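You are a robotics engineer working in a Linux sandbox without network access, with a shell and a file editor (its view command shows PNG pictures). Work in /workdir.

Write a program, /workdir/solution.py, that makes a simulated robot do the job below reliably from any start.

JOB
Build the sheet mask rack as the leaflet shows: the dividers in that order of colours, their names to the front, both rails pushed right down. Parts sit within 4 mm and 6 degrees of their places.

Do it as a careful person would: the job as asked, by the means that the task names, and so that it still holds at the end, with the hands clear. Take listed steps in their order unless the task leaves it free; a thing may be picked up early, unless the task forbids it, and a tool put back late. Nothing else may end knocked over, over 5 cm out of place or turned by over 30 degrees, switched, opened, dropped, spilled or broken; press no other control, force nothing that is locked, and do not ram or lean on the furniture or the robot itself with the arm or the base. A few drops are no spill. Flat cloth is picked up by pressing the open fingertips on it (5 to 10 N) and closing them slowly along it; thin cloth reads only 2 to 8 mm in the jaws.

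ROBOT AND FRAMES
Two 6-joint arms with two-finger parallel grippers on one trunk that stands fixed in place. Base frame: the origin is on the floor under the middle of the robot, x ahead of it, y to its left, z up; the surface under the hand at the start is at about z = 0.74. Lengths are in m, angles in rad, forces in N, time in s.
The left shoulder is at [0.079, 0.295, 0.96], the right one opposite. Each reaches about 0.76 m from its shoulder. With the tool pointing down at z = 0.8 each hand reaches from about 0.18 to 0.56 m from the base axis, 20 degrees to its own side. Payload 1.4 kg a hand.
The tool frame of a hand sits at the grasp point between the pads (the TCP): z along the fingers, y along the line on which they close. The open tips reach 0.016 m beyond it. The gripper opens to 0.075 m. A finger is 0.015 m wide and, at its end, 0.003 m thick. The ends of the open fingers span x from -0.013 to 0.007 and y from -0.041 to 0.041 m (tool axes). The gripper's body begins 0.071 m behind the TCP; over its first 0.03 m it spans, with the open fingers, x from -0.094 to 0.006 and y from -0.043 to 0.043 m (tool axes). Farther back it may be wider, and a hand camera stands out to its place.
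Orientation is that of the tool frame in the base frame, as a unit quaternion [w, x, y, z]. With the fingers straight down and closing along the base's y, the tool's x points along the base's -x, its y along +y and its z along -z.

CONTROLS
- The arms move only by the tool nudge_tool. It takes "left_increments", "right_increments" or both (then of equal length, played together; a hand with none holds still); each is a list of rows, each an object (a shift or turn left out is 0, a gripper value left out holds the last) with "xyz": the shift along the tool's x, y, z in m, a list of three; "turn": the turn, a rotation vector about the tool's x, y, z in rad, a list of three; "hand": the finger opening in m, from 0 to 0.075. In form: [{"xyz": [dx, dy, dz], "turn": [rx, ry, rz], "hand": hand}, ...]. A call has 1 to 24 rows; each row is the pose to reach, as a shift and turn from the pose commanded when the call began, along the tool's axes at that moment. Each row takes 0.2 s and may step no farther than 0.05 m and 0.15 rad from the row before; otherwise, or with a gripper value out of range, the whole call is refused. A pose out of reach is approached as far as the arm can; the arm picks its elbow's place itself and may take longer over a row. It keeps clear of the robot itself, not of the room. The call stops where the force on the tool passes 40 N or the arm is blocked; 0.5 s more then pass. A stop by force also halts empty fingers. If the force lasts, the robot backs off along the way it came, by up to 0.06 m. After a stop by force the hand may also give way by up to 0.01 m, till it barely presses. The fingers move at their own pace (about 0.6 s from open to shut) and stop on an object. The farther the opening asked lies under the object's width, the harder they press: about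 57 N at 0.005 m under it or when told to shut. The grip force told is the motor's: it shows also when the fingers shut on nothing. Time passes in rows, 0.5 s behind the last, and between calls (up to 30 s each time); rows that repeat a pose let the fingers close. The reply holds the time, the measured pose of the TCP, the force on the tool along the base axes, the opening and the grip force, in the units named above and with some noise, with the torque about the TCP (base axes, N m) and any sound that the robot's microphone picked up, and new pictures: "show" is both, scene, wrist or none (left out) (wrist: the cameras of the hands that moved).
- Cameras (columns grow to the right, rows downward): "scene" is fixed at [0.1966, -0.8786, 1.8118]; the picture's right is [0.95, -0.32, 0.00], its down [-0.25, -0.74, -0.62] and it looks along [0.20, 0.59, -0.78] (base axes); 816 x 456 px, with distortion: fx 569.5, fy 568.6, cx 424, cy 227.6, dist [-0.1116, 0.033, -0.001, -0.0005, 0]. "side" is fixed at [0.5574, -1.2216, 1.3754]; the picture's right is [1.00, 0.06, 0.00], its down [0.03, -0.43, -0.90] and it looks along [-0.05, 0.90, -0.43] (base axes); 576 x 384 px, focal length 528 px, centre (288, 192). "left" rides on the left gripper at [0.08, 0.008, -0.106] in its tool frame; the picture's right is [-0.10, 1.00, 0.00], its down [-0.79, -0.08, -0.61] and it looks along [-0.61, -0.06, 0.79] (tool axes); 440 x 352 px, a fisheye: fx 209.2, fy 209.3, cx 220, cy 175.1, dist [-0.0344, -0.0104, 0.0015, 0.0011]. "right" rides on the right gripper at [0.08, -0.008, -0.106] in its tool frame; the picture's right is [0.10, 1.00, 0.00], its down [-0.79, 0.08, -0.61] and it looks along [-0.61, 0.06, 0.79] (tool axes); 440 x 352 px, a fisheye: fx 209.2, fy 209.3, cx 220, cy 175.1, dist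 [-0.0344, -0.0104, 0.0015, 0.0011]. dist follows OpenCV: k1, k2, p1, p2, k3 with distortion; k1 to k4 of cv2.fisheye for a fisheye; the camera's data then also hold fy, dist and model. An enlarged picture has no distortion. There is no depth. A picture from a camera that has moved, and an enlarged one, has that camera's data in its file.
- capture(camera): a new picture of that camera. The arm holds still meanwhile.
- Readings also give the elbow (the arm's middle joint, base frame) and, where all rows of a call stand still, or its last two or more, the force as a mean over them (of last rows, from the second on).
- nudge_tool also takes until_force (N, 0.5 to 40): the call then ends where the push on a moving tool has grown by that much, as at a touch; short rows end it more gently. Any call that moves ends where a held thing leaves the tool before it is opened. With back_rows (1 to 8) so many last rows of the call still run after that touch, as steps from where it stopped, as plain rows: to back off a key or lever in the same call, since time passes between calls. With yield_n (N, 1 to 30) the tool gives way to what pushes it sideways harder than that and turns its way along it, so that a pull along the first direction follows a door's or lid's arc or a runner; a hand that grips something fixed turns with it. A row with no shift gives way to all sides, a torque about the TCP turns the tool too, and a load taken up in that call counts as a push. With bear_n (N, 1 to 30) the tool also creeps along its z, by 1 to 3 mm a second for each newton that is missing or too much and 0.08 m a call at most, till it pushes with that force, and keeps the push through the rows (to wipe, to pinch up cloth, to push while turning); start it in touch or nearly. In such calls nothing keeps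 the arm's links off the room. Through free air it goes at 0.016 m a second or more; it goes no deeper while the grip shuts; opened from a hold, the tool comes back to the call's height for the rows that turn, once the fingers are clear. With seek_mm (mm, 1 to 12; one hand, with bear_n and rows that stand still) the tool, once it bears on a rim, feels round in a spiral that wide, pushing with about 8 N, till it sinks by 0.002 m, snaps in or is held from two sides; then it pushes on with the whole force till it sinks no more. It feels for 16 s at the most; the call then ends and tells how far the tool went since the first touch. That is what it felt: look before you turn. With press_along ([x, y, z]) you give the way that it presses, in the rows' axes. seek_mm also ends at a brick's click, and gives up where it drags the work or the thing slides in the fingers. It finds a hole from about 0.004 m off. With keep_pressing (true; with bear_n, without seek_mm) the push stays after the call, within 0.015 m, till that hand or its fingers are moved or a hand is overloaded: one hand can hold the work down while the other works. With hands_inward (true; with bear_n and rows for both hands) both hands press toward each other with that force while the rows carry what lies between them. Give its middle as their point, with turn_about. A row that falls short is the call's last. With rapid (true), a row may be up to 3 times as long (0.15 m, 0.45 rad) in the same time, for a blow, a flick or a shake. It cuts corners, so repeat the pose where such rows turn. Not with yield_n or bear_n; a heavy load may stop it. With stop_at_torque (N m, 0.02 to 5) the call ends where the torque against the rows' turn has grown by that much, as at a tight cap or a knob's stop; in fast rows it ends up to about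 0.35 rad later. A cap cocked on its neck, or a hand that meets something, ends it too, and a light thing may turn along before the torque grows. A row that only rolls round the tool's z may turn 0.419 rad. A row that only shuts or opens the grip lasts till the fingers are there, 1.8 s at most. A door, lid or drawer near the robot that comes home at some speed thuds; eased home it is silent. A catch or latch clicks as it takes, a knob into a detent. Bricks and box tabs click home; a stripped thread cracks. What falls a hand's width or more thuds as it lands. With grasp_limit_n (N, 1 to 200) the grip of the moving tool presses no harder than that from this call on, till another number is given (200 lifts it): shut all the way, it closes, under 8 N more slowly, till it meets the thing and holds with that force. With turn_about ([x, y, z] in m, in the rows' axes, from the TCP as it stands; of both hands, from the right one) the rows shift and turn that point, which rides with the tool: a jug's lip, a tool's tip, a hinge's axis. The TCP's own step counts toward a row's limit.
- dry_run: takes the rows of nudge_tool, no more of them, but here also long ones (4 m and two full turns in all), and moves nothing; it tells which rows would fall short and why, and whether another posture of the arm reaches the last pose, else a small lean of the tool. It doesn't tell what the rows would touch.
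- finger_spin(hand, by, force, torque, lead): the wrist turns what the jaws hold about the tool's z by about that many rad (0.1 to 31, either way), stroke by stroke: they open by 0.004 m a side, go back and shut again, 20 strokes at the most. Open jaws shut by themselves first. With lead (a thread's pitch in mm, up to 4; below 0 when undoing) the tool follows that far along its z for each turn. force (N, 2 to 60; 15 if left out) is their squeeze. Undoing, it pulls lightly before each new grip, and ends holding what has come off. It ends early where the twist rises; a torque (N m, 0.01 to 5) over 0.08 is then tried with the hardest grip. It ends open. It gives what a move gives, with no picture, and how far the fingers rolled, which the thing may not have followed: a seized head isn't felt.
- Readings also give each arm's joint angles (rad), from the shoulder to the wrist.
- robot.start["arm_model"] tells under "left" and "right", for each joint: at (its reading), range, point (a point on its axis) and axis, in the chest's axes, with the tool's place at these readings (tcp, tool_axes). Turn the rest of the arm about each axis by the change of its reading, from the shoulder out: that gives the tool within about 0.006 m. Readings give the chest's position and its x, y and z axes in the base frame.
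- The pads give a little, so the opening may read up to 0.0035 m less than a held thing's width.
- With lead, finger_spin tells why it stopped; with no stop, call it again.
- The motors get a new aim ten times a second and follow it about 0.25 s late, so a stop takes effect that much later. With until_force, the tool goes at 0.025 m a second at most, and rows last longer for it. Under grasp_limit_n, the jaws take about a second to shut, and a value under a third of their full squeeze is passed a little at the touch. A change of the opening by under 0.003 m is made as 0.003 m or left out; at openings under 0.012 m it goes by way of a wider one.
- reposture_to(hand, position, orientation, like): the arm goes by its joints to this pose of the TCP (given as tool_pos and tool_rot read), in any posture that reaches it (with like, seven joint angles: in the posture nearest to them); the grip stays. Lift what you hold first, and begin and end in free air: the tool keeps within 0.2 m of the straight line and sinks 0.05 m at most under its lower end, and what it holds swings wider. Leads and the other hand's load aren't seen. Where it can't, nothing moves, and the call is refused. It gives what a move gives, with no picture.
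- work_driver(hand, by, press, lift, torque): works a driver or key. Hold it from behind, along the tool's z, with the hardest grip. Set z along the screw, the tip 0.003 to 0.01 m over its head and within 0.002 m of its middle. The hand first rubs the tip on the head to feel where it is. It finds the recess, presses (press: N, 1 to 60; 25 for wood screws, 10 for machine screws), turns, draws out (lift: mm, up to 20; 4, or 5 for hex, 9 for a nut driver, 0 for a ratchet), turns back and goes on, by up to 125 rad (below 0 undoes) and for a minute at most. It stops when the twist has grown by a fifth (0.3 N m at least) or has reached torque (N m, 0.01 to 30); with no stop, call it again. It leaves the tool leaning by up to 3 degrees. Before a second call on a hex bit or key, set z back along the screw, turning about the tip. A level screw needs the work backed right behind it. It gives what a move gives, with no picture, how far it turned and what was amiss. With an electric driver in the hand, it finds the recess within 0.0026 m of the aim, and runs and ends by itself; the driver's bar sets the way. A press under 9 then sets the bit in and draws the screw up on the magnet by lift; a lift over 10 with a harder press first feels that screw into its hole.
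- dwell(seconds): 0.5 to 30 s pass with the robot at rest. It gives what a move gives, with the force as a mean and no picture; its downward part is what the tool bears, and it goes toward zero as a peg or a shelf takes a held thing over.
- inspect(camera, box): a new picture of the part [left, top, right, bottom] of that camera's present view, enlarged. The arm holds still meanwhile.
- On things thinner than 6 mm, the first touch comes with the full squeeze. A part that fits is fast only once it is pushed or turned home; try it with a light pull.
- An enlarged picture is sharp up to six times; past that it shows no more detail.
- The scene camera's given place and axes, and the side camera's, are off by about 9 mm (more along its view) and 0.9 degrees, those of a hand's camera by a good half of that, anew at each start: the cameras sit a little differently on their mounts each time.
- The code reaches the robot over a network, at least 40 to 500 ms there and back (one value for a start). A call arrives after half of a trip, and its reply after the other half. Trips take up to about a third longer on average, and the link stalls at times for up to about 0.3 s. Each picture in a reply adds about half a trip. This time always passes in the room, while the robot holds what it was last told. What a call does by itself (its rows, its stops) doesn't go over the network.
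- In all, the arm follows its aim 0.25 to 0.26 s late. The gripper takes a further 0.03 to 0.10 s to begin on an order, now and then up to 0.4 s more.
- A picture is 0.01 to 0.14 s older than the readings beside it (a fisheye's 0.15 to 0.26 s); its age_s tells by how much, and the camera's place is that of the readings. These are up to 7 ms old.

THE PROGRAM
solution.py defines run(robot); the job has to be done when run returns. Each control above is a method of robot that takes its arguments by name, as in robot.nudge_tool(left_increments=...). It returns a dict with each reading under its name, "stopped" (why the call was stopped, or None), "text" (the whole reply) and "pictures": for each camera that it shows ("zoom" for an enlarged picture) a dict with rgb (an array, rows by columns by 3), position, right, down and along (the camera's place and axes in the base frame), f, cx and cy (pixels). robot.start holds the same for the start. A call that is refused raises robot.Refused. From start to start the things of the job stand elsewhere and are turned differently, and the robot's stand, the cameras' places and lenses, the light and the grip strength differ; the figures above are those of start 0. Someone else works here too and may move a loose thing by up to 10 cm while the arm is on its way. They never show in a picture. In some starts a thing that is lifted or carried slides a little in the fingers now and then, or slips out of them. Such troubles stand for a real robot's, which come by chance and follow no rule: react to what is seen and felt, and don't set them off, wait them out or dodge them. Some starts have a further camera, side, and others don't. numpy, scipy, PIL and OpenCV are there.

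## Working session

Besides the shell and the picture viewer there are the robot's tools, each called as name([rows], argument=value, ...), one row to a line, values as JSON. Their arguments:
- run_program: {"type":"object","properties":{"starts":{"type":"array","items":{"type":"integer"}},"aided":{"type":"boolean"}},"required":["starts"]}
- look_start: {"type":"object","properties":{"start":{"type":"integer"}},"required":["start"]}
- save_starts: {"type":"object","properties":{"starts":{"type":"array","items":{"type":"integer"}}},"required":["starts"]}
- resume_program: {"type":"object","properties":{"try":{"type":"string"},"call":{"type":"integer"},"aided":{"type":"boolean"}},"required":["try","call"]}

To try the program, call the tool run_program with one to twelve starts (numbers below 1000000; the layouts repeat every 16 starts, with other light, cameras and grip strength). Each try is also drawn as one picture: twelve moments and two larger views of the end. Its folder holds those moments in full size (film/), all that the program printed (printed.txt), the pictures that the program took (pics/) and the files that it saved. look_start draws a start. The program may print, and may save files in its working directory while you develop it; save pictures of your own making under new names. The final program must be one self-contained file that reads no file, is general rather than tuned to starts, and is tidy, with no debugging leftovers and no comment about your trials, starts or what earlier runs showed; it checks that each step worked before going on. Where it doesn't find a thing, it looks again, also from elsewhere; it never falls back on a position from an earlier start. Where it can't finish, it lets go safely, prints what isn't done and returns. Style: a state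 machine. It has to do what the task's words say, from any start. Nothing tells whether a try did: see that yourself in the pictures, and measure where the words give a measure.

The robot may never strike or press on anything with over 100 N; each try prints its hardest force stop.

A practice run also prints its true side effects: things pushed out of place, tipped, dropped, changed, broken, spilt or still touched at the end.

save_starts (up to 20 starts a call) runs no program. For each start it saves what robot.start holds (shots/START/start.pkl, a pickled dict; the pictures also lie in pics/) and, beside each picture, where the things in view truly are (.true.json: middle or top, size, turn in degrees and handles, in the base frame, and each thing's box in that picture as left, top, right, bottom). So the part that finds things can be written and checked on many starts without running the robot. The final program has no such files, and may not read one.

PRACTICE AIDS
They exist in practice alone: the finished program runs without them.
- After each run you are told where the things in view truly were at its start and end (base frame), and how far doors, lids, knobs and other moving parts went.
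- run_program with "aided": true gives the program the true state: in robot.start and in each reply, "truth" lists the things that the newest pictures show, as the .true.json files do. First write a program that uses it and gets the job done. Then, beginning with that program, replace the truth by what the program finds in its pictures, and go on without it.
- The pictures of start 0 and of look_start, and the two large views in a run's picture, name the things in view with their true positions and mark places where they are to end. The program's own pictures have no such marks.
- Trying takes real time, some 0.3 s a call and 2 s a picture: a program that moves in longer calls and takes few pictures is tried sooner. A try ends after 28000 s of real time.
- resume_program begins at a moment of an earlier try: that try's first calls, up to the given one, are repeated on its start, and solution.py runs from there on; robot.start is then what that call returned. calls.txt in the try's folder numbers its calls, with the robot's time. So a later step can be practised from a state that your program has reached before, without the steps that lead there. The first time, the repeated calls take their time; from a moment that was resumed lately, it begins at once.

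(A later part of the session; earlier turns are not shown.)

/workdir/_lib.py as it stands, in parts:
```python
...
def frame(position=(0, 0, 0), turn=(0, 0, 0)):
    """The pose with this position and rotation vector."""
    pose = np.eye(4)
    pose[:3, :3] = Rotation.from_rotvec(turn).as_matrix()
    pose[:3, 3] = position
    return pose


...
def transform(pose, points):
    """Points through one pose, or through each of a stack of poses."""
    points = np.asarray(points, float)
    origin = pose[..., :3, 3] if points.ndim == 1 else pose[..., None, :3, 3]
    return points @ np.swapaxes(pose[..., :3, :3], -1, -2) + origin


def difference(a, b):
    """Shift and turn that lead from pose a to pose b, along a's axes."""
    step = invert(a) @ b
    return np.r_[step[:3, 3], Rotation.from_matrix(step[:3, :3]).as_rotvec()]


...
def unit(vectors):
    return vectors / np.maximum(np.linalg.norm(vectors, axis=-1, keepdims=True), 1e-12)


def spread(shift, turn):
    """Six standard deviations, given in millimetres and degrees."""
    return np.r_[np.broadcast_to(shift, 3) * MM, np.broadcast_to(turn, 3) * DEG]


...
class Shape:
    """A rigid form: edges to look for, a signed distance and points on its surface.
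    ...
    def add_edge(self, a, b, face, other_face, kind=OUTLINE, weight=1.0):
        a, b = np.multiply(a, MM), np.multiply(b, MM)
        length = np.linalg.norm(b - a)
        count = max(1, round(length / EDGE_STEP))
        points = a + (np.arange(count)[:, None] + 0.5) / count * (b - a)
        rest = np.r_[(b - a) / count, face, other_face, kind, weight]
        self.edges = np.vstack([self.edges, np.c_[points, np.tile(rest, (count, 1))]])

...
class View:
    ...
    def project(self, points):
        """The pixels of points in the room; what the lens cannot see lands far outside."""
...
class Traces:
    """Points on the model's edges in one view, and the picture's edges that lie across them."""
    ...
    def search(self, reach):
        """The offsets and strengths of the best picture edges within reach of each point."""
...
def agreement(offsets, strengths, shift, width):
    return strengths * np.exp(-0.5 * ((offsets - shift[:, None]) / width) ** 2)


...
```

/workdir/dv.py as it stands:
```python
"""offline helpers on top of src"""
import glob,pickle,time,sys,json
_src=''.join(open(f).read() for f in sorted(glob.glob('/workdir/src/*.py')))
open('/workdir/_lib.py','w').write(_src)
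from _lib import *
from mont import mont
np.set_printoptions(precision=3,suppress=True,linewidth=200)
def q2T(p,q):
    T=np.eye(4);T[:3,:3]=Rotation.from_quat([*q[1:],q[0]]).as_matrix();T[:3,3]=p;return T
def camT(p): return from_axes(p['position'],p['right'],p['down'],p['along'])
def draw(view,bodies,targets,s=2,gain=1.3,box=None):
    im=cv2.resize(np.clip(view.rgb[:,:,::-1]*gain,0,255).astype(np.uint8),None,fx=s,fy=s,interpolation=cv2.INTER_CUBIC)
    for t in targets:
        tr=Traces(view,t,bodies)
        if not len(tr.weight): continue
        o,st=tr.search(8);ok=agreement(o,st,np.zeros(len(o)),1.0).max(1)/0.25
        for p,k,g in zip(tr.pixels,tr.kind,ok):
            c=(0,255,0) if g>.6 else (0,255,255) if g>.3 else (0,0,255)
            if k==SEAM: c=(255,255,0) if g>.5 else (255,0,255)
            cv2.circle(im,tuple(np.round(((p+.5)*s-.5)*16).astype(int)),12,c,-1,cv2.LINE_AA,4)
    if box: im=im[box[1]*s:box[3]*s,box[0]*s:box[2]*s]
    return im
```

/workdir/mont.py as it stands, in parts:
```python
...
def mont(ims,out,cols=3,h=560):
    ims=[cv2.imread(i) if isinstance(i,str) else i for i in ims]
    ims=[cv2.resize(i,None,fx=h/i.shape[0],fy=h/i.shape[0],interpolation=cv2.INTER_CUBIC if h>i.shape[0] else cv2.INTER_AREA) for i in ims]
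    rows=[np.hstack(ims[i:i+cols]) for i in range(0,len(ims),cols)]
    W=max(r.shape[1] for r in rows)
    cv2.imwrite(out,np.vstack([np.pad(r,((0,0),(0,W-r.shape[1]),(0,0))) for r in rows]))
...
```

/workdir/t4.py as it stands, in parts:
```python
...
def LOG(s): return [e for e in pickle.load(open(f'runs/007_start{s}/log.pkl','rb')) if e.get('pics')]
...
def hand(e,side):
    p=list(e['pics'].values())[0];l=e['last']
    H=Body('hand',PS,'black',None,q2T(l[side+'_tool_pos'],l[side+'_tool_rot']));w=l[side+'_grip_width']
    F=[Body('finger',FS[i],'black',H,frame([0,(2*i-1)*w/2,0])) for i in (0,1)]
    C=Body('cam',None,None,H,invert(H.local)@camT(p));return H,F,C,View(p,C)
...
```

View /workdir/v/a.png

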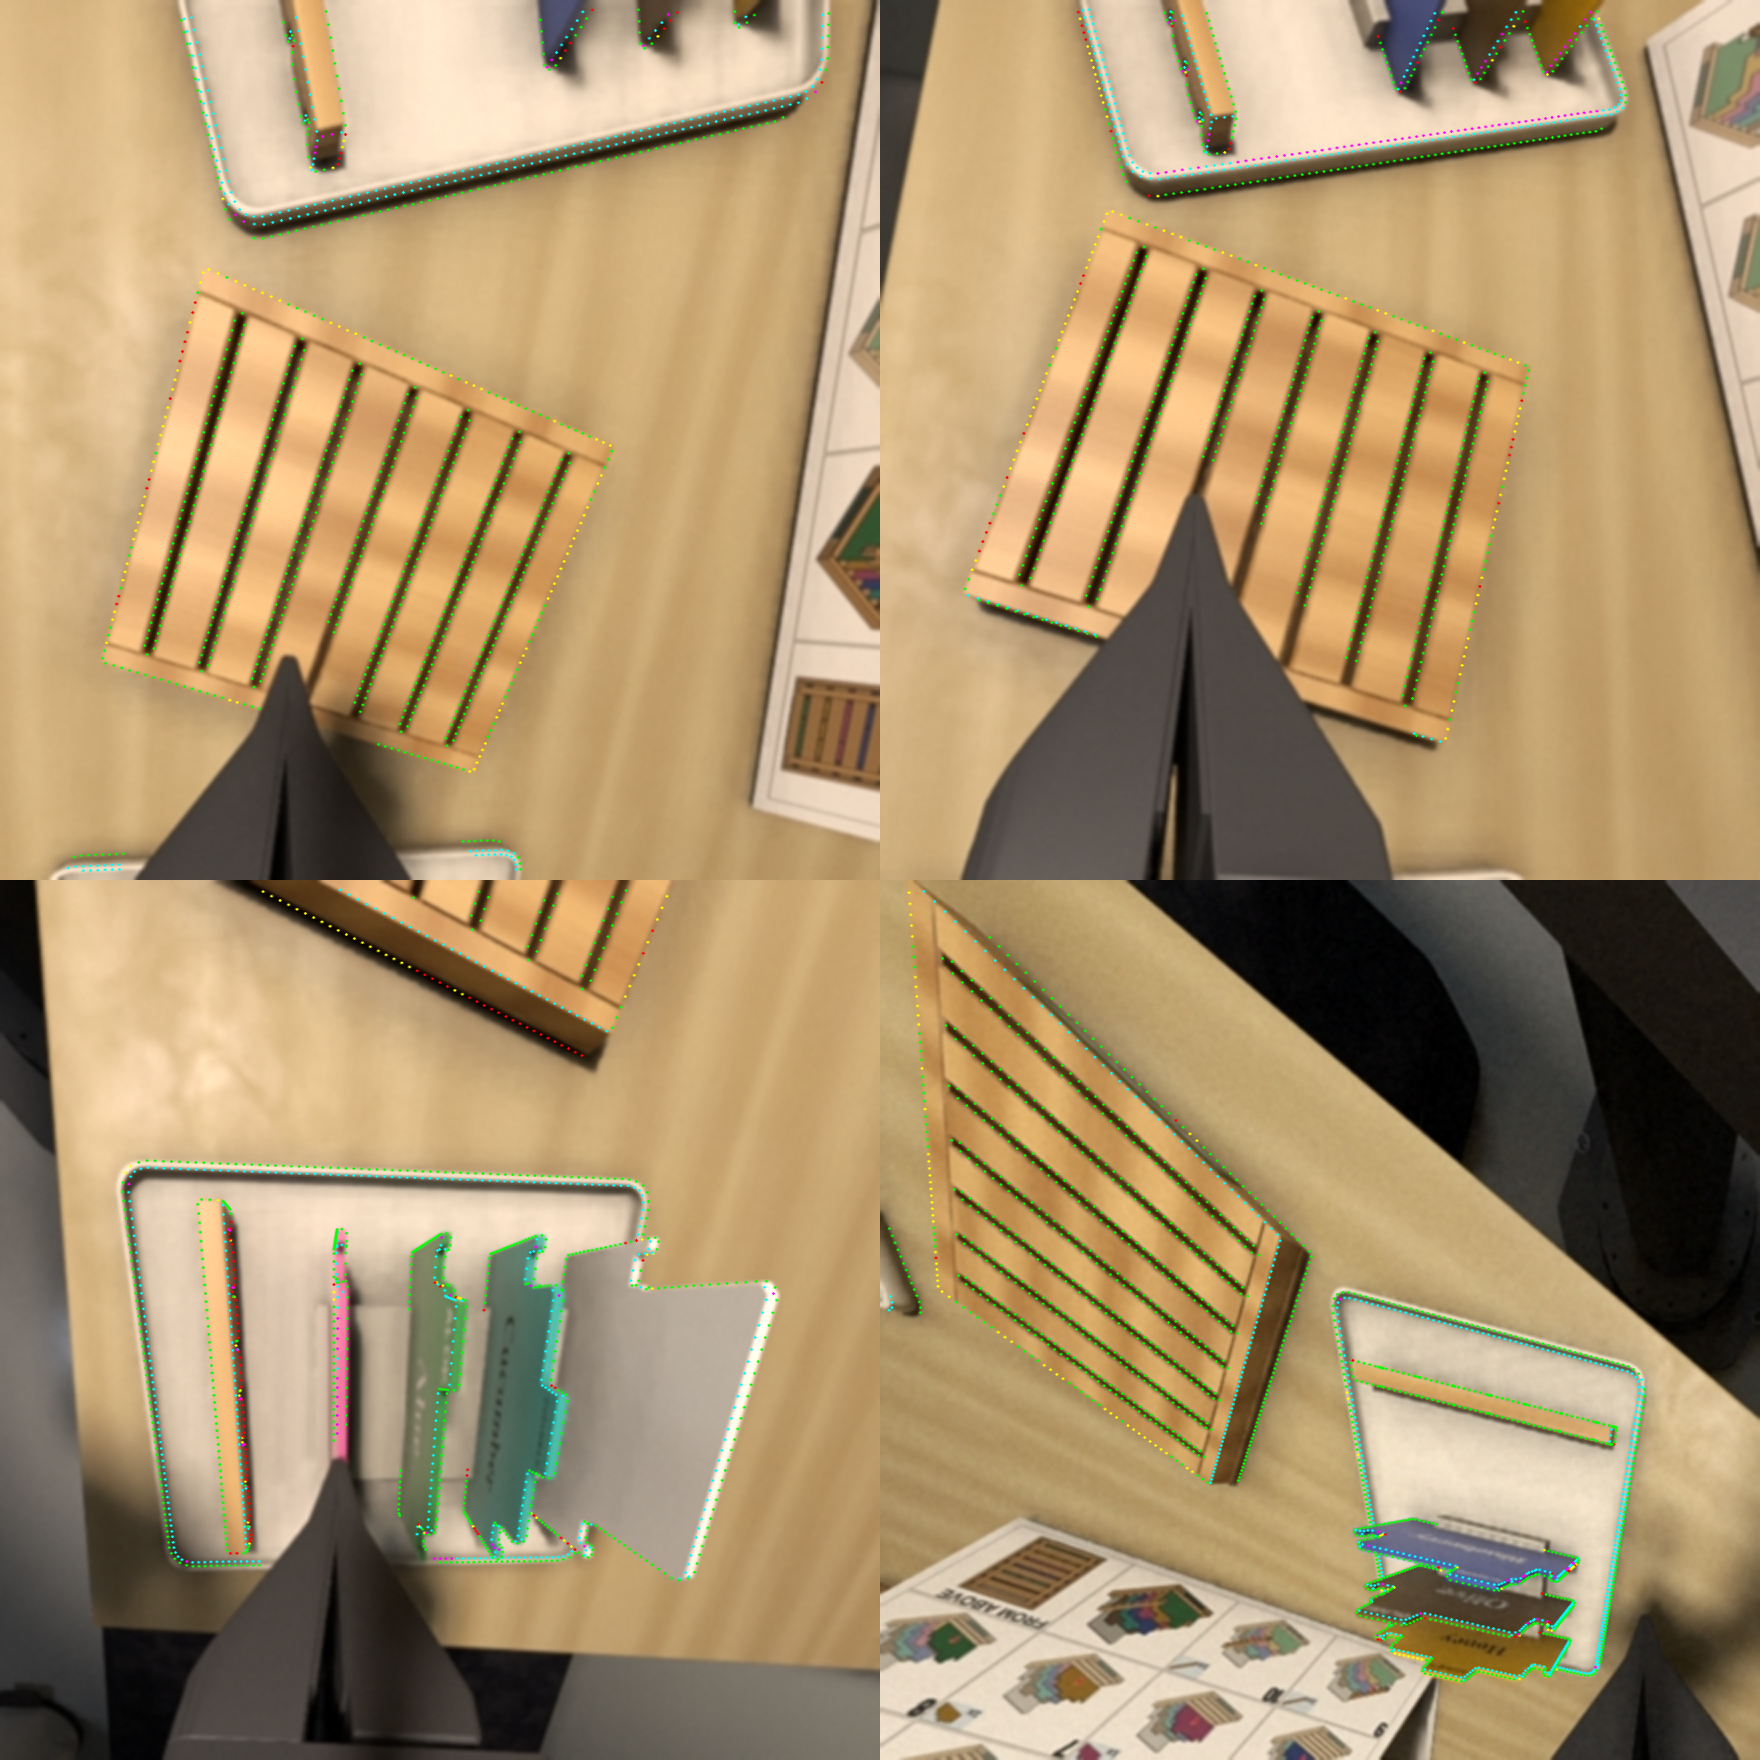

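```bash
cd /workdir; cat > t5.py <<'E'
from t4 import *
ims=[]
for s in (17,22,28,35,47,56):
    log=LOG(s)
    for i,e in enumerate(log):
        if e['tag']!='fingers': continue
        H,F,C,V=hand(e,e['side']);C0=C.local
        r=fit([V],[],F,{C:spread(4,.01)})
        print(s,e['side'],e['last'][e['side']+'_grip_width'],(C.local[:3,3]-C0[:3,3])*1e3,[f'{a:.0f}/{q:.2f}' for a,q in r.values()])
        if s in(17,56) and e['side']=='right': ims.append(draw(V,[],F,gain=2))
mont(ims,'v/a.png',3,640)
E
python3 t5.py
```

```text
17 right 0.075 [3.009 4.34  3.192] ['21/0.58', '25/0.60']
17 right 0.0303 [5.445 4.332 0.361] ['30/0.73', '32/0.51']
17 right 0.0 [10.682  4.223 -0.827] ['39/0.33', '32/0.46']
17 left 0.075 [ 1.813  3.139 -6.293] ['24/0.61', '25/0.66']
17 left 0.0297 [ 4.022  3.357 -6.695] ['31/0.56', '32/0.54']
17 left 0.0 [ 2.226  2.014 -1.314] ['32/0.78', '35/0.04']
22 right 0.0749 [ 1.435 -2.257 -1.419] ['25/0.73', '24/0.82']
22 right 0.0304 [ 3.945 -2.418 -8.253] ['32/0.53', '32/0.77']
22 right 0.0 [ 2.261 -3.817 -4.399] ['34/0.44', '32/0.26']
22 left 0.0749 [-0.817  0.901  7.216] ['22/0.96', '23/0.83']
22 left 0.0297 [-0.061  1.19   5.928] ['30/0.85', '31/0.64']
22 left 0.0 [2.709 0.248 1.736] ['32/0.77', '35/0.10']
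28 right 0.075 [ 3.161  1.834 -4.81 ] ['24/0.77', '26/0.77']
28 right 0.0301 [  4.395   1.614 -10.347] ['32/0.65', '32/0.58']
28 right 0.0 [ 2.576  1.543 -2.079] ['37/0.31', '32/0.28']
28 left 0.075 [ 0.227 -7.349 -9.217] ['27/0.63', '21/0.47']
28 left 0.0304 [-0.851 -7.548 -3.348] ['32/0.76', '29/0.49']
28 left 0.0 [-1.912 -7.355  0.945] ['32/0.52', '33/0.27']
35 right 0.0751 [-1.764  1.415 -3.154] ['23/0.57', '24/0.74']
35 right 0.0302 [-0.384  1.266 -3.901] ['31/0.55', '32/0.53']
35 right 0.0 [-1.624  1.545  1.885] ['36/0.42', '32/0.53']
35 left 0.0751 [ 9.196  8.296 -3.2  ] ['22/0.90', '27/0.73']
35 left 0.0296 [6.977 7.936 0.148] ['30/0.79', '33/0.49']
35 left 0.0 [0.73  4.66  3.763] ['32/0.45', '34/0.17']
47 right 0.0751 [-3.951 -1.024 -0.689] ['24/0.74', '23/0.74']
47 right 0.03 [-4.343 -0.868  0.561] ['31/0.72', '30/0.76']
47 right 0.0 [-4.038  0.071  0.314] ['35/0.35', '32/0.68']
47 left 0.0751 [ 1.148 -0.661 -3.663] ['25/0.83', '24/0.77']
47 left 0.0307 [ 1.444 -0.484 -4.904] ['32/0.78', '31/0.65']
47 left 0.0 [-2.907 -0.844  3.05 ] ['32/0.61', '36/0.35']
56 right 0.0749 [ 1.197 -5.769 -3.463] ['26/0.53', '22/0.55']
56 right 0.03 [ 2.553 -5.85  -3.921] ['32/0.49', '30/0.53']
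56 right 0.0 [ 4.669 -5.948 -2.003] ['33/0.22', '32/0.49']
56 left 0.0749 [ 2.65  -0.411  2.592] ['24/0.87', '23/0.82']
56 left 0.03 [ 3.281 -0.837  1.631] ['32/0.79', '31/0.56']
56 left 0.0 [ 1.128 -1.595  5.603] ['32/0.59', '37/0.34']
```

View /workdir/v/a.png

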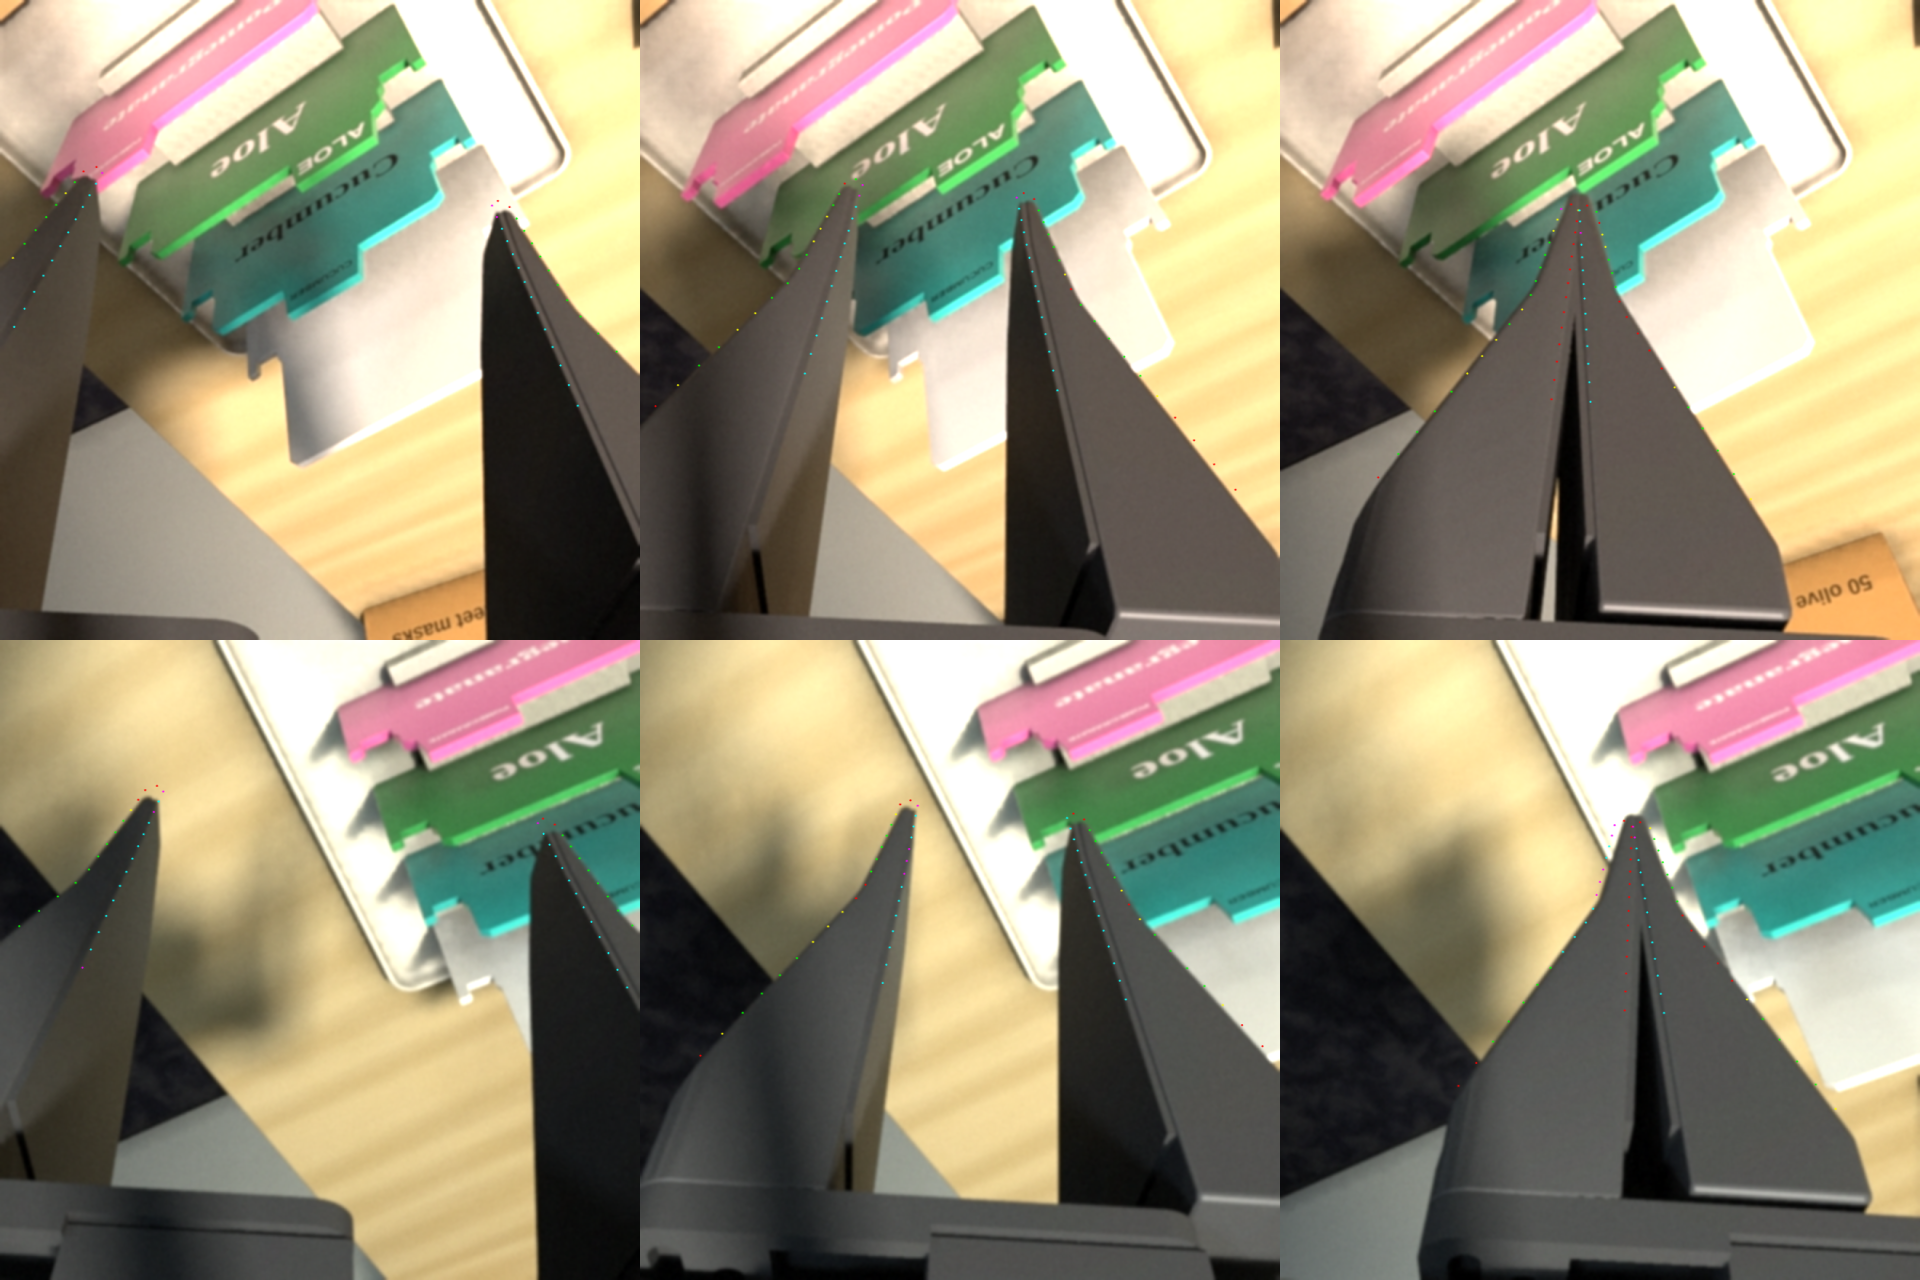

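```bash
cd /workdir; cat > t6.py <<'E'
from t4 import *
from scipy.optimize import least_squares
# params: back tip y; kink y,z; root y ; back x at tip, root; inner a (x,y) ; inner b (x,y); tip z
P0=np.array([3.0,8,-15,24,6,6,-6,0,-42,2.5,15.])
def lines(P,s):
    yt,yk,zk,yr,xt,xr,xa,ya,xb,yb,zt=P
    xk=xt+(xr-xt)*(zk-13)/(-63.)
    return [([xt,s*yt,13],[xk,s*yk,zk],EX,s*EY,1),([xk,s*yk,zk],[xr,s*yr,-50],EX,s*EY,1),([xa,s*ya,13],[xb,s*yb,-30],-s*EY,unit(np.array([-1,0,.84])),1),([6,s*.8,zt],[6,s*2.2,zt],EX,EZ,25)]
def shape(P,s):
    sh=Shape([0,0,0],[1,1,1])
    for a,b,f,g,w in lines(P,s): sh.add_edge(a,b,f,g,weight=w)
    return sh
D=[]
for s in (17,22,28,35,47,56):
    for side in ('left','right'):
        es=[e for e in LOG(s) if e['tag']=='fingers' and e['side']==side]
        D.append([hand(e,side) for e in es])
M0=[[h[2].local for h in d] for d in D];X=np.zeros((12,6));P=P0.copy()
for it in range(4):
    obs=[]
    for k,d in enumerate(D):
        for j,(H,F,C,V) in enumerate(d):
            for i in (0,1): F[i].shape=shape(P,2*i-1)
            C.local=M0[k][j]@frame(X[k,:3],X[k,3:])
            if it==0 and j==0: fit([V],[],F,{C:spread(4,.01)});X[k]=difference(M0[k][j],C.local)
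            for i in (0,1):
                for li,(a,b,f,g,w) in enumerate(lines(P,2*i-1)):
                    if li==2 and j==2: continue
                    sh=Shape([0,0,0],[1,1,1]);sh.add_edge(a,b,f,g);F[i].shape=sh
                    tr=Traces(V,F[i],[])
                    if not len(tr.weight): continue
                    o,st=tr.search(12);v=agreement(o,st,np.zeros(len(o)),8 if it<2 else 3);b_=v.argmax(1);r=np.arange(len(o));ok=v[r,b_]>.2
                    if ok.any(): obs.append((k,j,i,li,(tr.pixels+tr.across*o[r,b_][:,None])[ok]))
    def res(z):
        P=z[:len(P0)];X=z[len(P0):].reshape(12,6);out=[];L=[lines(P,-1),lines(P,1)]
        for k,d in enumerate(D):
            T=frame(X[k,:3]*MM,X[k,3:]*DEG)
            for j in range(3): d[j][2].local=M0[k][j]@T
        for k,j,i,li,px in obs:
            H,F,C,V=D[k][j];a,b=V.project(transform(F[i].pose,np.array(L[i][li][:2])*MM));t=unit(b-a)
            out.append(((px-a)@[t[1],-t[0]])*(3 if li==3 else 1))
        return np.r_[np.concatenate(out),(X/[4,4,4,.35,.35,.35]).ravel(),(P-P0)/[2,2,3,3,.5,2,3,1,4,3,.5]]
    r=least_squares(res,np.r_[P,(X/spread(1,1)).ravel()],loss='soft_l1',f_scale=1.,max_nfev=8)
    P=r.x[:len(P0)];X=r.x[len(P0):].reshape(12,6)*spread(1,1);print(P,np.median(np.abs(r.fun)))
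Y=np.array([np.r_[M0[k][0][:3,:3]@X[k,:3]*1e3,X[k,3:]/DEG] for k in range(12)]);print(Y);print(Y.mean(0),Y.std(0))
pickle.dump(X,open('mounts.pkl','wb'))
ims=[]
for k in (1,11):
    for j,(H,F,C,V) in enumerate(D[k]):
        C.local=M0[k][j]@frame(X[k,:3],X[k,3:])
        for i in (0,1): F[i].shape=shape(P,2*i-1)
        ims.append(draw(V,[],F,s=1,gain=2))
mont(ims,'v/a.png',3,600)
E
time python3 t6.py
```

```text
[  2.11    7.504 -15.408  22.164   8.031   6.937  -5.182   0.079 -41.501   1.796  14.189] 0.8903114415215884
[  2.227   6.526 -18.056  18.341   7.443  11.894  -3.365  -0.367 -41.416   1.601  13.97 ] 0.7221788815285408
[  2.579   6.294 -14.464  19.513   6.085  10.701  -8.624  -0.202 -47.6     1.896  14.631] 0.6299678529616022
[  2.473   6.205 -15.421  18.967   6.521  11.319  -7.228  -0.358 -45.855   1.918  14.69 ] 0.5569295775282954
[[ 2.806 -1.747  4.589  0.75   1.734 -0.105]
 [ 0.63   5.515  7.745  0.003 -0.414  0.061]
 [-1.406 -1.215  7.337 -0.399  0.905  0.365]
 [ 0.555 -0.147 -2.407 -0.06  -0.748 -0.06 ]
 [ 3.707 -8.058  6.91   0.208  0.147 -0.94 ]
 [ 1.523  2.442 -5.599  0.005 -0.148  0.283]
 [ 7.182  5.877 -4.561  0.374  0.935  0.245]
 [-3.989  2.724  2.606 -0.064 -0.516 -0.321]
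 [-0.397 -0.681 -3.676 -0.15   0.005  0.301]
 [-3.896  1.632 -0.812 -0.453 -0.894  0.353]
 [ 1.422 -3.25   1.148  0.2    0.908  0.083]
 [ 1.765 -2.868  7.114  0.421 -0.996  0.07 ]]
[0.825 0.019 1.699 0.07  0.076 0.028] [2.978 3.761 4.82  0.329 0.831 0.353]
real	0m16.285s
user	0m18.215s
sys	0m0.300s
```

View /workdir/v/a.png

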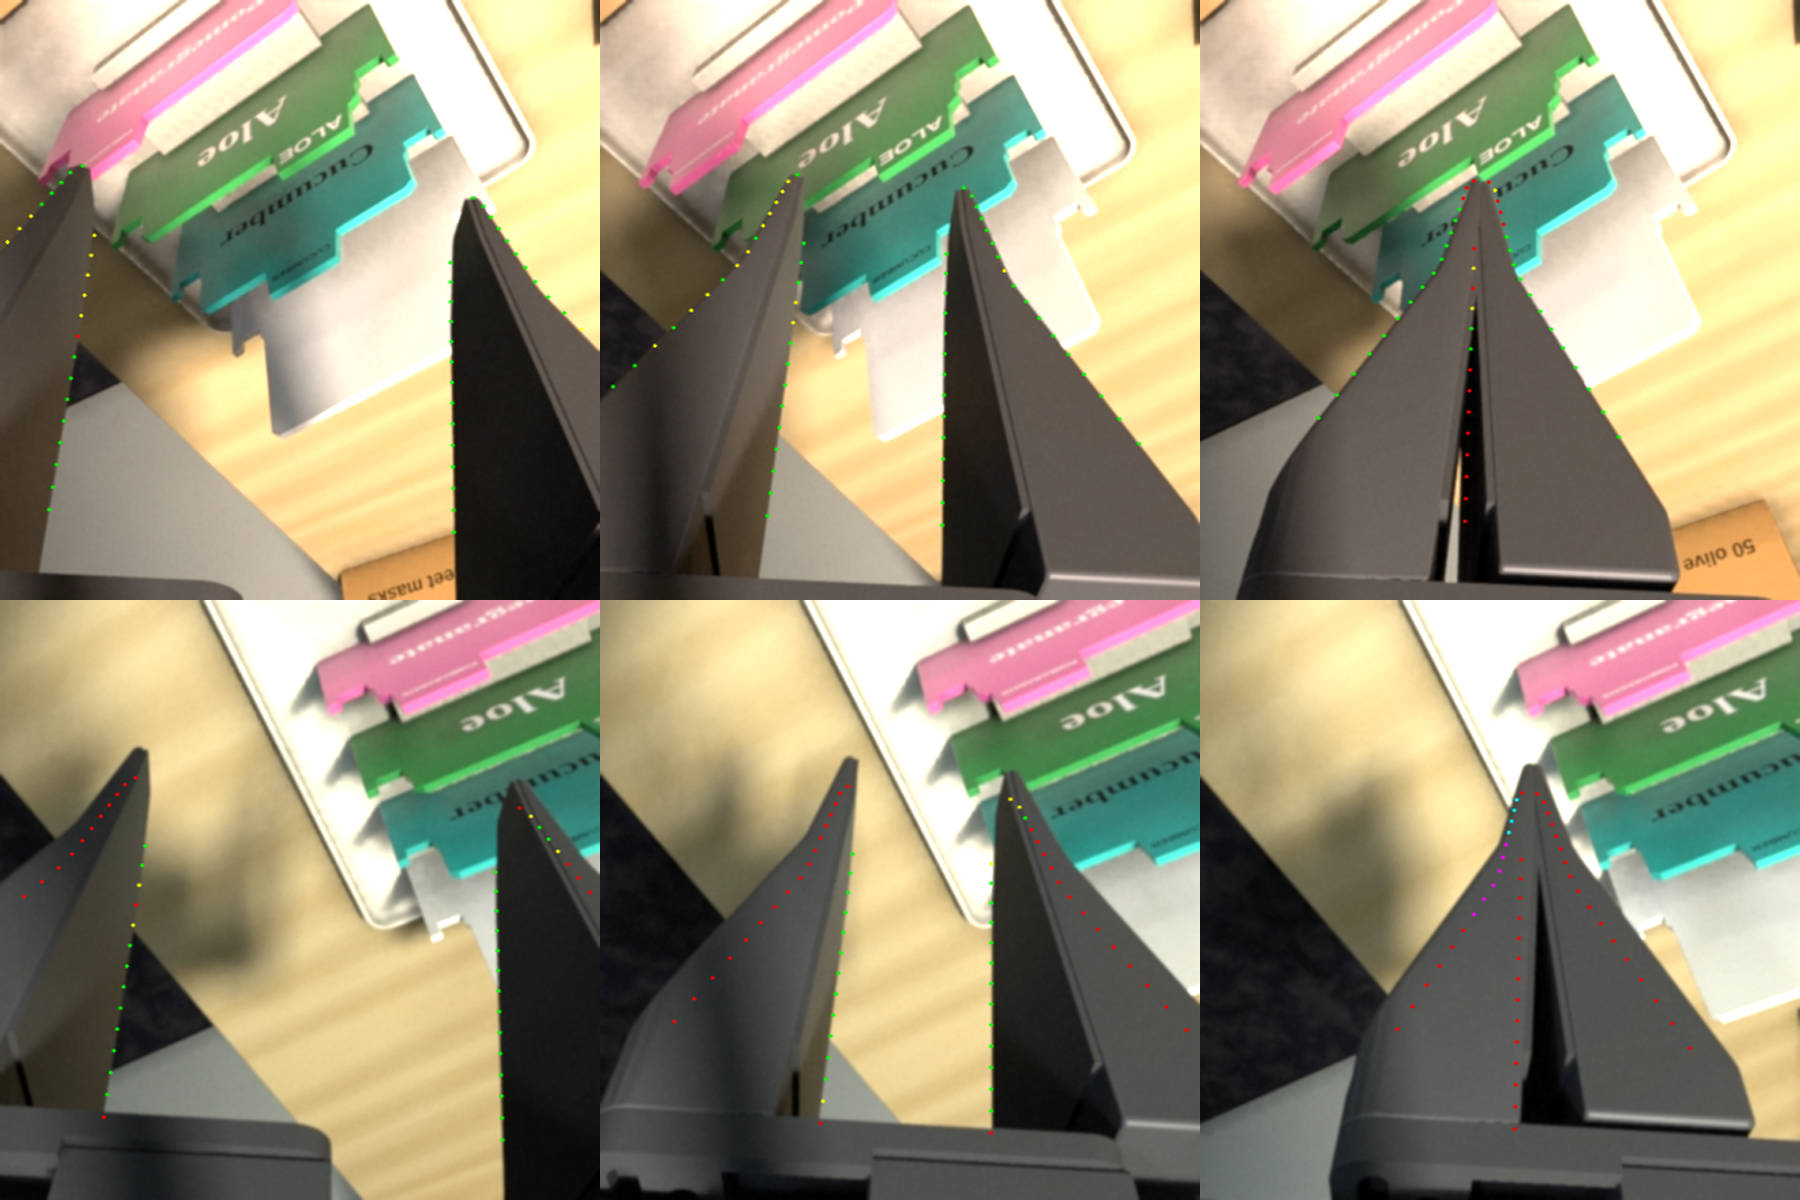

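```bash
cd /workdir; python3 - <<'E'
s=open('t6.py').read()
s=s.replace("P0=np.array([3.0,8,-15,24,6,6,-6,0,-42,2.5,15.])","P0=np.array([2.5,7.2,-15,22,6,7,-6,0,-42,2.,14.7]);FC=np.array([.6,0,-.8])")
s=s.replace("[([xt,s*yt,13],[xk,s*yk,zk],EX,s*EY,1),([xk,s*yk,zk],[xr,s*yr,-50],EX,s*EY,1),([xa,s*ya,13],[xb,s*yb,-30],-s*EY,unit(np.array([-1,0,.84])),1),([6,s*.8,zt],[6,s*2.2,zt],EX,EZ,25)]","[([xt,s*yt,13],[xk,s*yk,zk],FC,-s*EY,1),([xk,s*yk,zk],[xr,s*yr,-50],FC,-s*EY,1),([xa,s*ya,13],[xb,s*yb,-30],FC,s*EY,.5),([6,s*.8,zt],[6,s*2.2,zt],FC,-EZ,6)]")
s=s.replace("sh.add_edge(a,b,f,g,weight=w)","sh.add_edge(a,b,f,g,GROOVE,w)").replace("sh.add_edge(a,b,f,g);","sh.add_edge(a,b,f,g,GROOVE);")
s=s.replace("if it==0 and j==0: fit([V],[],F,{C:spread(4,.01)});","if it<2 and j==1-it: fit([V],[],F,{C:spread(4,.01)});fit([V],[],F,{C:spread(3,.01)});")
s=s.replace("for k in (1,11)","for k in (0,11)")
open('t6.py','w').write(s)
E
time python3 t6.py
```

```text
[  1.896   6.565 -15.558  19.878   6.794   9.254  -6.796  -0.108 -42.633   1.309  13.858] 0.9216333559571239
[  1.803   6.339 -16.243  19.545   7.293   9.618  -6.947  -0.121 -43.536   1.5    13.62 ] 0.731651096387542
[  2.101   6.317 -15.434  19.4     6.715  10.528  -8.259  -0.169 -46.278   1.775  14.565] 0.6172100228944459
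[  2.227   6.274 -15.288  19.369   6.652  10.566  -8.101  -0.238 -46.009   1.795  14.578] 0.6189448612183424
[[-1.142  0.111  0.168  0.336  1.069  0.064]
 [ 0.253  5.466  8.151 -0.008 -0.368  0.109]
 [-1.88  -1.092  7.602 -0.315  0.832  0.341]
 [ 0.284 -0.318 -2.073 -0.072 -0.668  0.01 ]
 [-2.126 -8.501 -1.698 -0.394  0.317 -0.907]
 [ 1.161  2.487 -5.363  0.06  -0.159  0.262]
 [ 6.655  6.212 -4.055  0.404  0.742  0.162]
 [-4.457  2.465  3.061 -0.024 -0.384 -0.293]
 [-0.907 -0.599 -3.435 -0.052 -0.048  0.271]
 [-4.431  1.505 -0.671 -0.317 -0.828  0.353]
 [ 0.942 -3.218  1.388  0.289  0.887  0.088]
 [-1.896 -2.259  2.455  0.293 -1.285 -0.116]]
[-0.629  0.188  0.461  0.017  0.009  0.029] [2.817 3.786 4.12  0.26  0.728 0.335]
real	0m17.011s
user	0m18.930s
sys	0m0.240s
```

View /workdir/v/a.png

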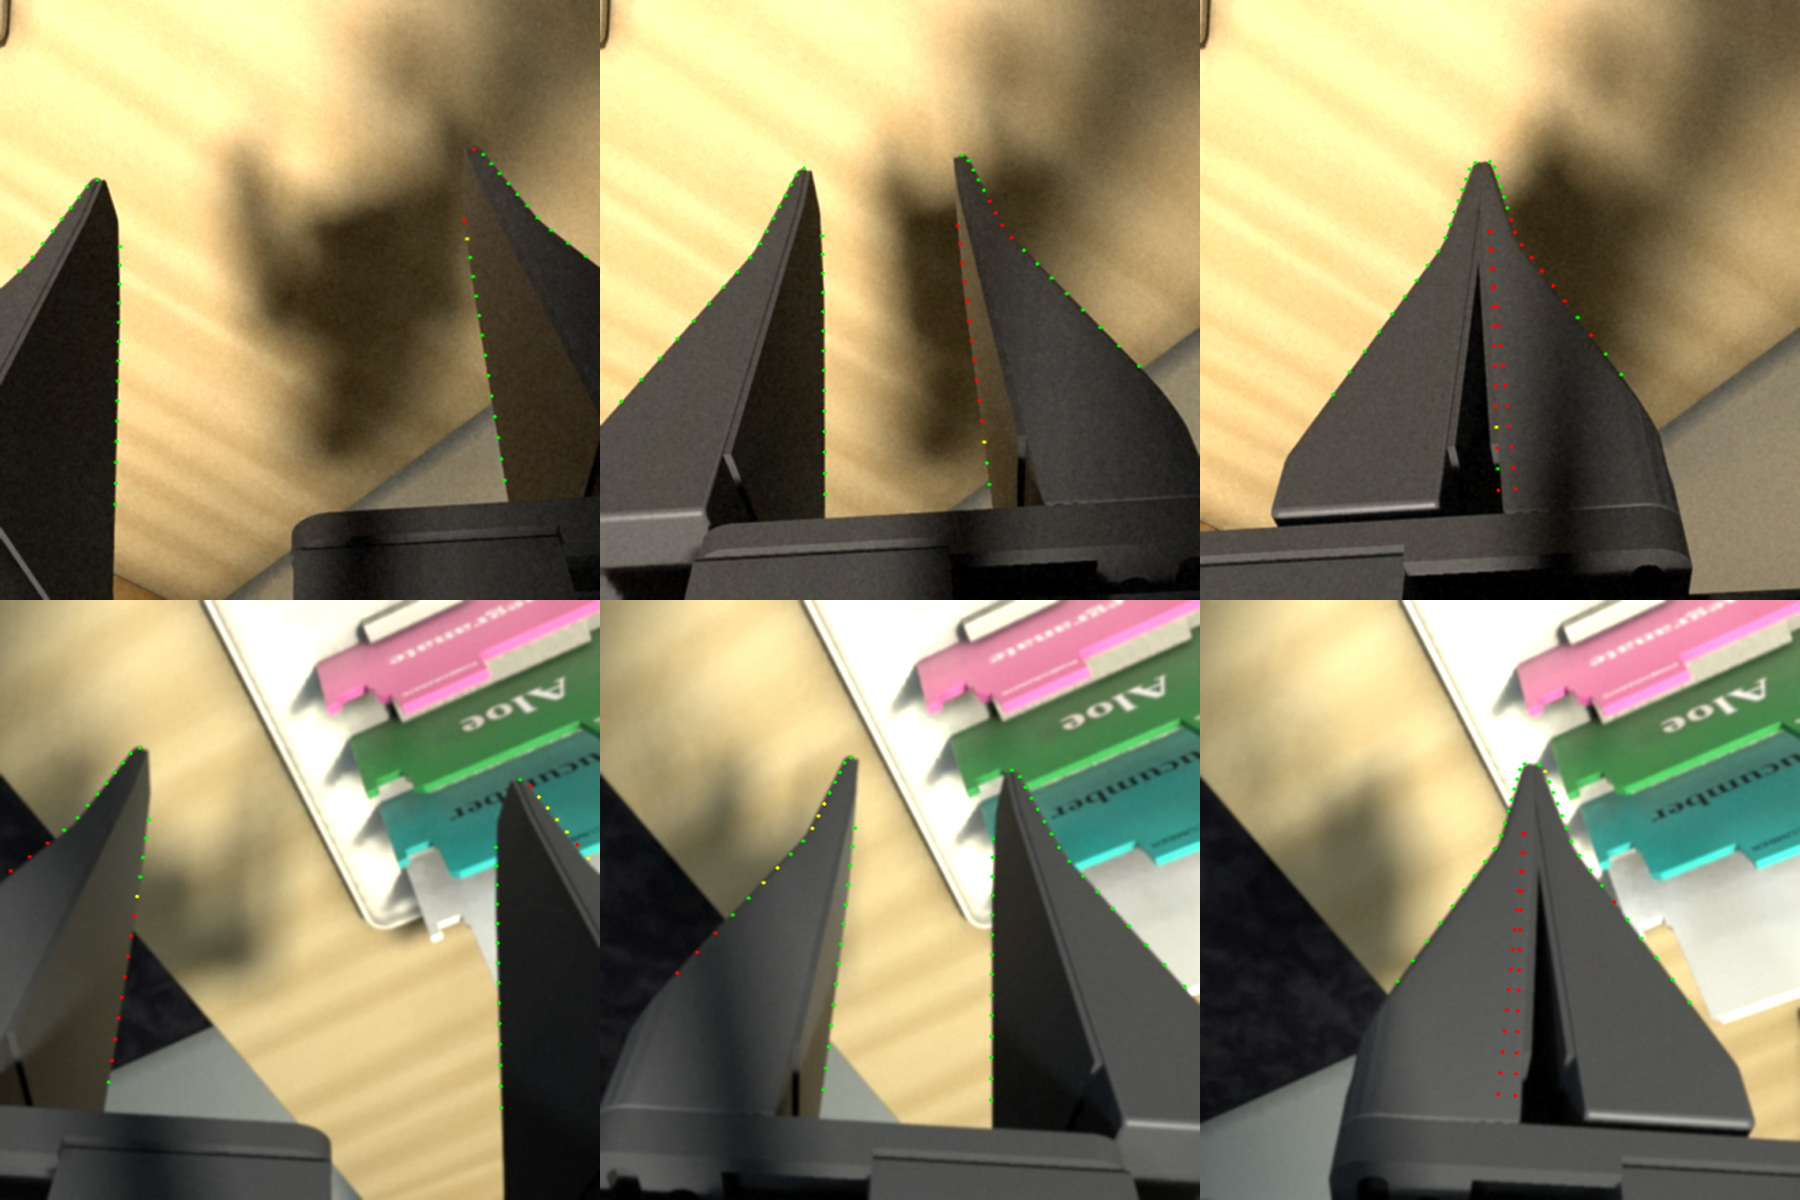

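```bash
cd /workdir; python3 - <<'E'
s=open('t6.py').read()
s=s.replace("[4,4,4,.35,.35,.35]","[4,4,4,.03,.03,.03]").replace("[2,2,3,3,.5,2,3,1,4,3,.5]","[2,2,3,3,.1,2,3,1,4,3,.1]")
s=s[:s.index("ims=[]")]+'''
for k,d in enumerate(D):
    o=[]
    for j in (0,1):
        H,F,C,V=d[j];C.local=M0[k][j]
        for i in (0,1): F[i].shape=shape(P,2*i-1)
        fit([V],[],F,{C:spread(4,.01)});r=fit([V],[],F,{C:spread(3,.01)})
        o.append(str(np.round((C.local[:3,3]-M0[k][j][:3,3])*1e3-Y[k,:3],1))+' %.2f'%np.mean([q for a,q in r.values()]))
    print(k,*o)
'''
open('t6.py','w').write(s)
E
time python3 t6.py
```

```text
[  2.149   6.608 -15.257  19.803   6.767   9.975  -6.535  -0.114 -42.219   1.277  14.646] 0.9771396000333767
[  2.331   6.457 -11.872  21.777   5.92    7.394 -10.787  -0.19  -49.21    1.787  14.804] 0.7778806969938081
[  2.35    6.412 -12.909  20.865   6.003   8.465  -9.317  -0.448 -48.323   1.893  14.714] 0.6791132807553477
[  2.352   6.41  -13.096  20.801   6.026   8.559  -9.043  -0.437 -48.191   1.892  14.685] 0.7082534140160937
[[-1.718  0.933  2.278  0.028  0.716  0.001]
 [-0.731  4.77   9.89  -0.009 -0.074  0.022]
 [-3.239 -0.321  8.744 -0.023  0.407  0.062]
 [-0.952 -1.642 -0.395 -0.002 -0.095 -0.001]
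 [-3.626 -7.889 -0.532 -0.027  0.081 -0.65 ]
 [ 0.27   2.042 -3.572  0.008 -0.009  0.041]
 [ 6.194  7.248 -1.69   0.024  0.303  0.011]
 [-5.447  1.748  4.756 -0.007 -0.024 -0.042]
 [-1.894 -0.757 -1.959 -0.001 -0.019  0.047]
 [-6.048  0.237  0.61  -0.003 -0.303  0.049]
 [ 0.31  -2.504  3.528  0.021  0.566 -0.001]
 [-2.507 -3.483  4.64   0.019 -0.746 -0.004]]
[-1.616  0.032  2.192  0.002  0.067 -0.039] [3.046 3.735 4.069 0.017 0.377 0.186]
0 [-0.1  1.9 -0.6] 0.93 [-3.7  0.6  6.8] 0.70
1 [ 0.3 -0.4 -0.6] 0.87 [-0.9 -0.1  1.4] 0.81
2 [ 0.   0.9 -0.6] 0.96 [-1.7  0.6  2.1] 0.81
3 [ 0.3 -0.1 -0.3] 0.80 [-1.5  0.   2.4] 0.78
4 [ 0.3  0.6 -1.2] 0.81 [ 0.2  0.5 -0.7] 0.78
5 [ 0.3 -0.   0.1] 0.94 [-1.7 -0.1  2.5] 0.91
6 [ 0.2  0.7 -0.1] 1.00 [-3.8 -0.2  6.2] 0.81
7 [ 0.2 -0.1 -0.6] 0.84 [-1.3  0.2  2.1] 0.86
8 [ 0.4 -0.2 -0.1] 1.00 [-1.4 -0.2  2.1] 0.92
9 [ 0.1 -0.9 -0.8] 0.95 [-1.3 -0.4  2.3] 0.85
10 [ 0.2  1.7 -0.3] 0.98 [-1.8  0.9  2.6] 0.91
11 [-0.  -0.3  8.2] 0.47 [-1.5 -1.4  2.6] 0.79
real	0m18.008s
user	0m20.139s
sys	0m0.180s
```

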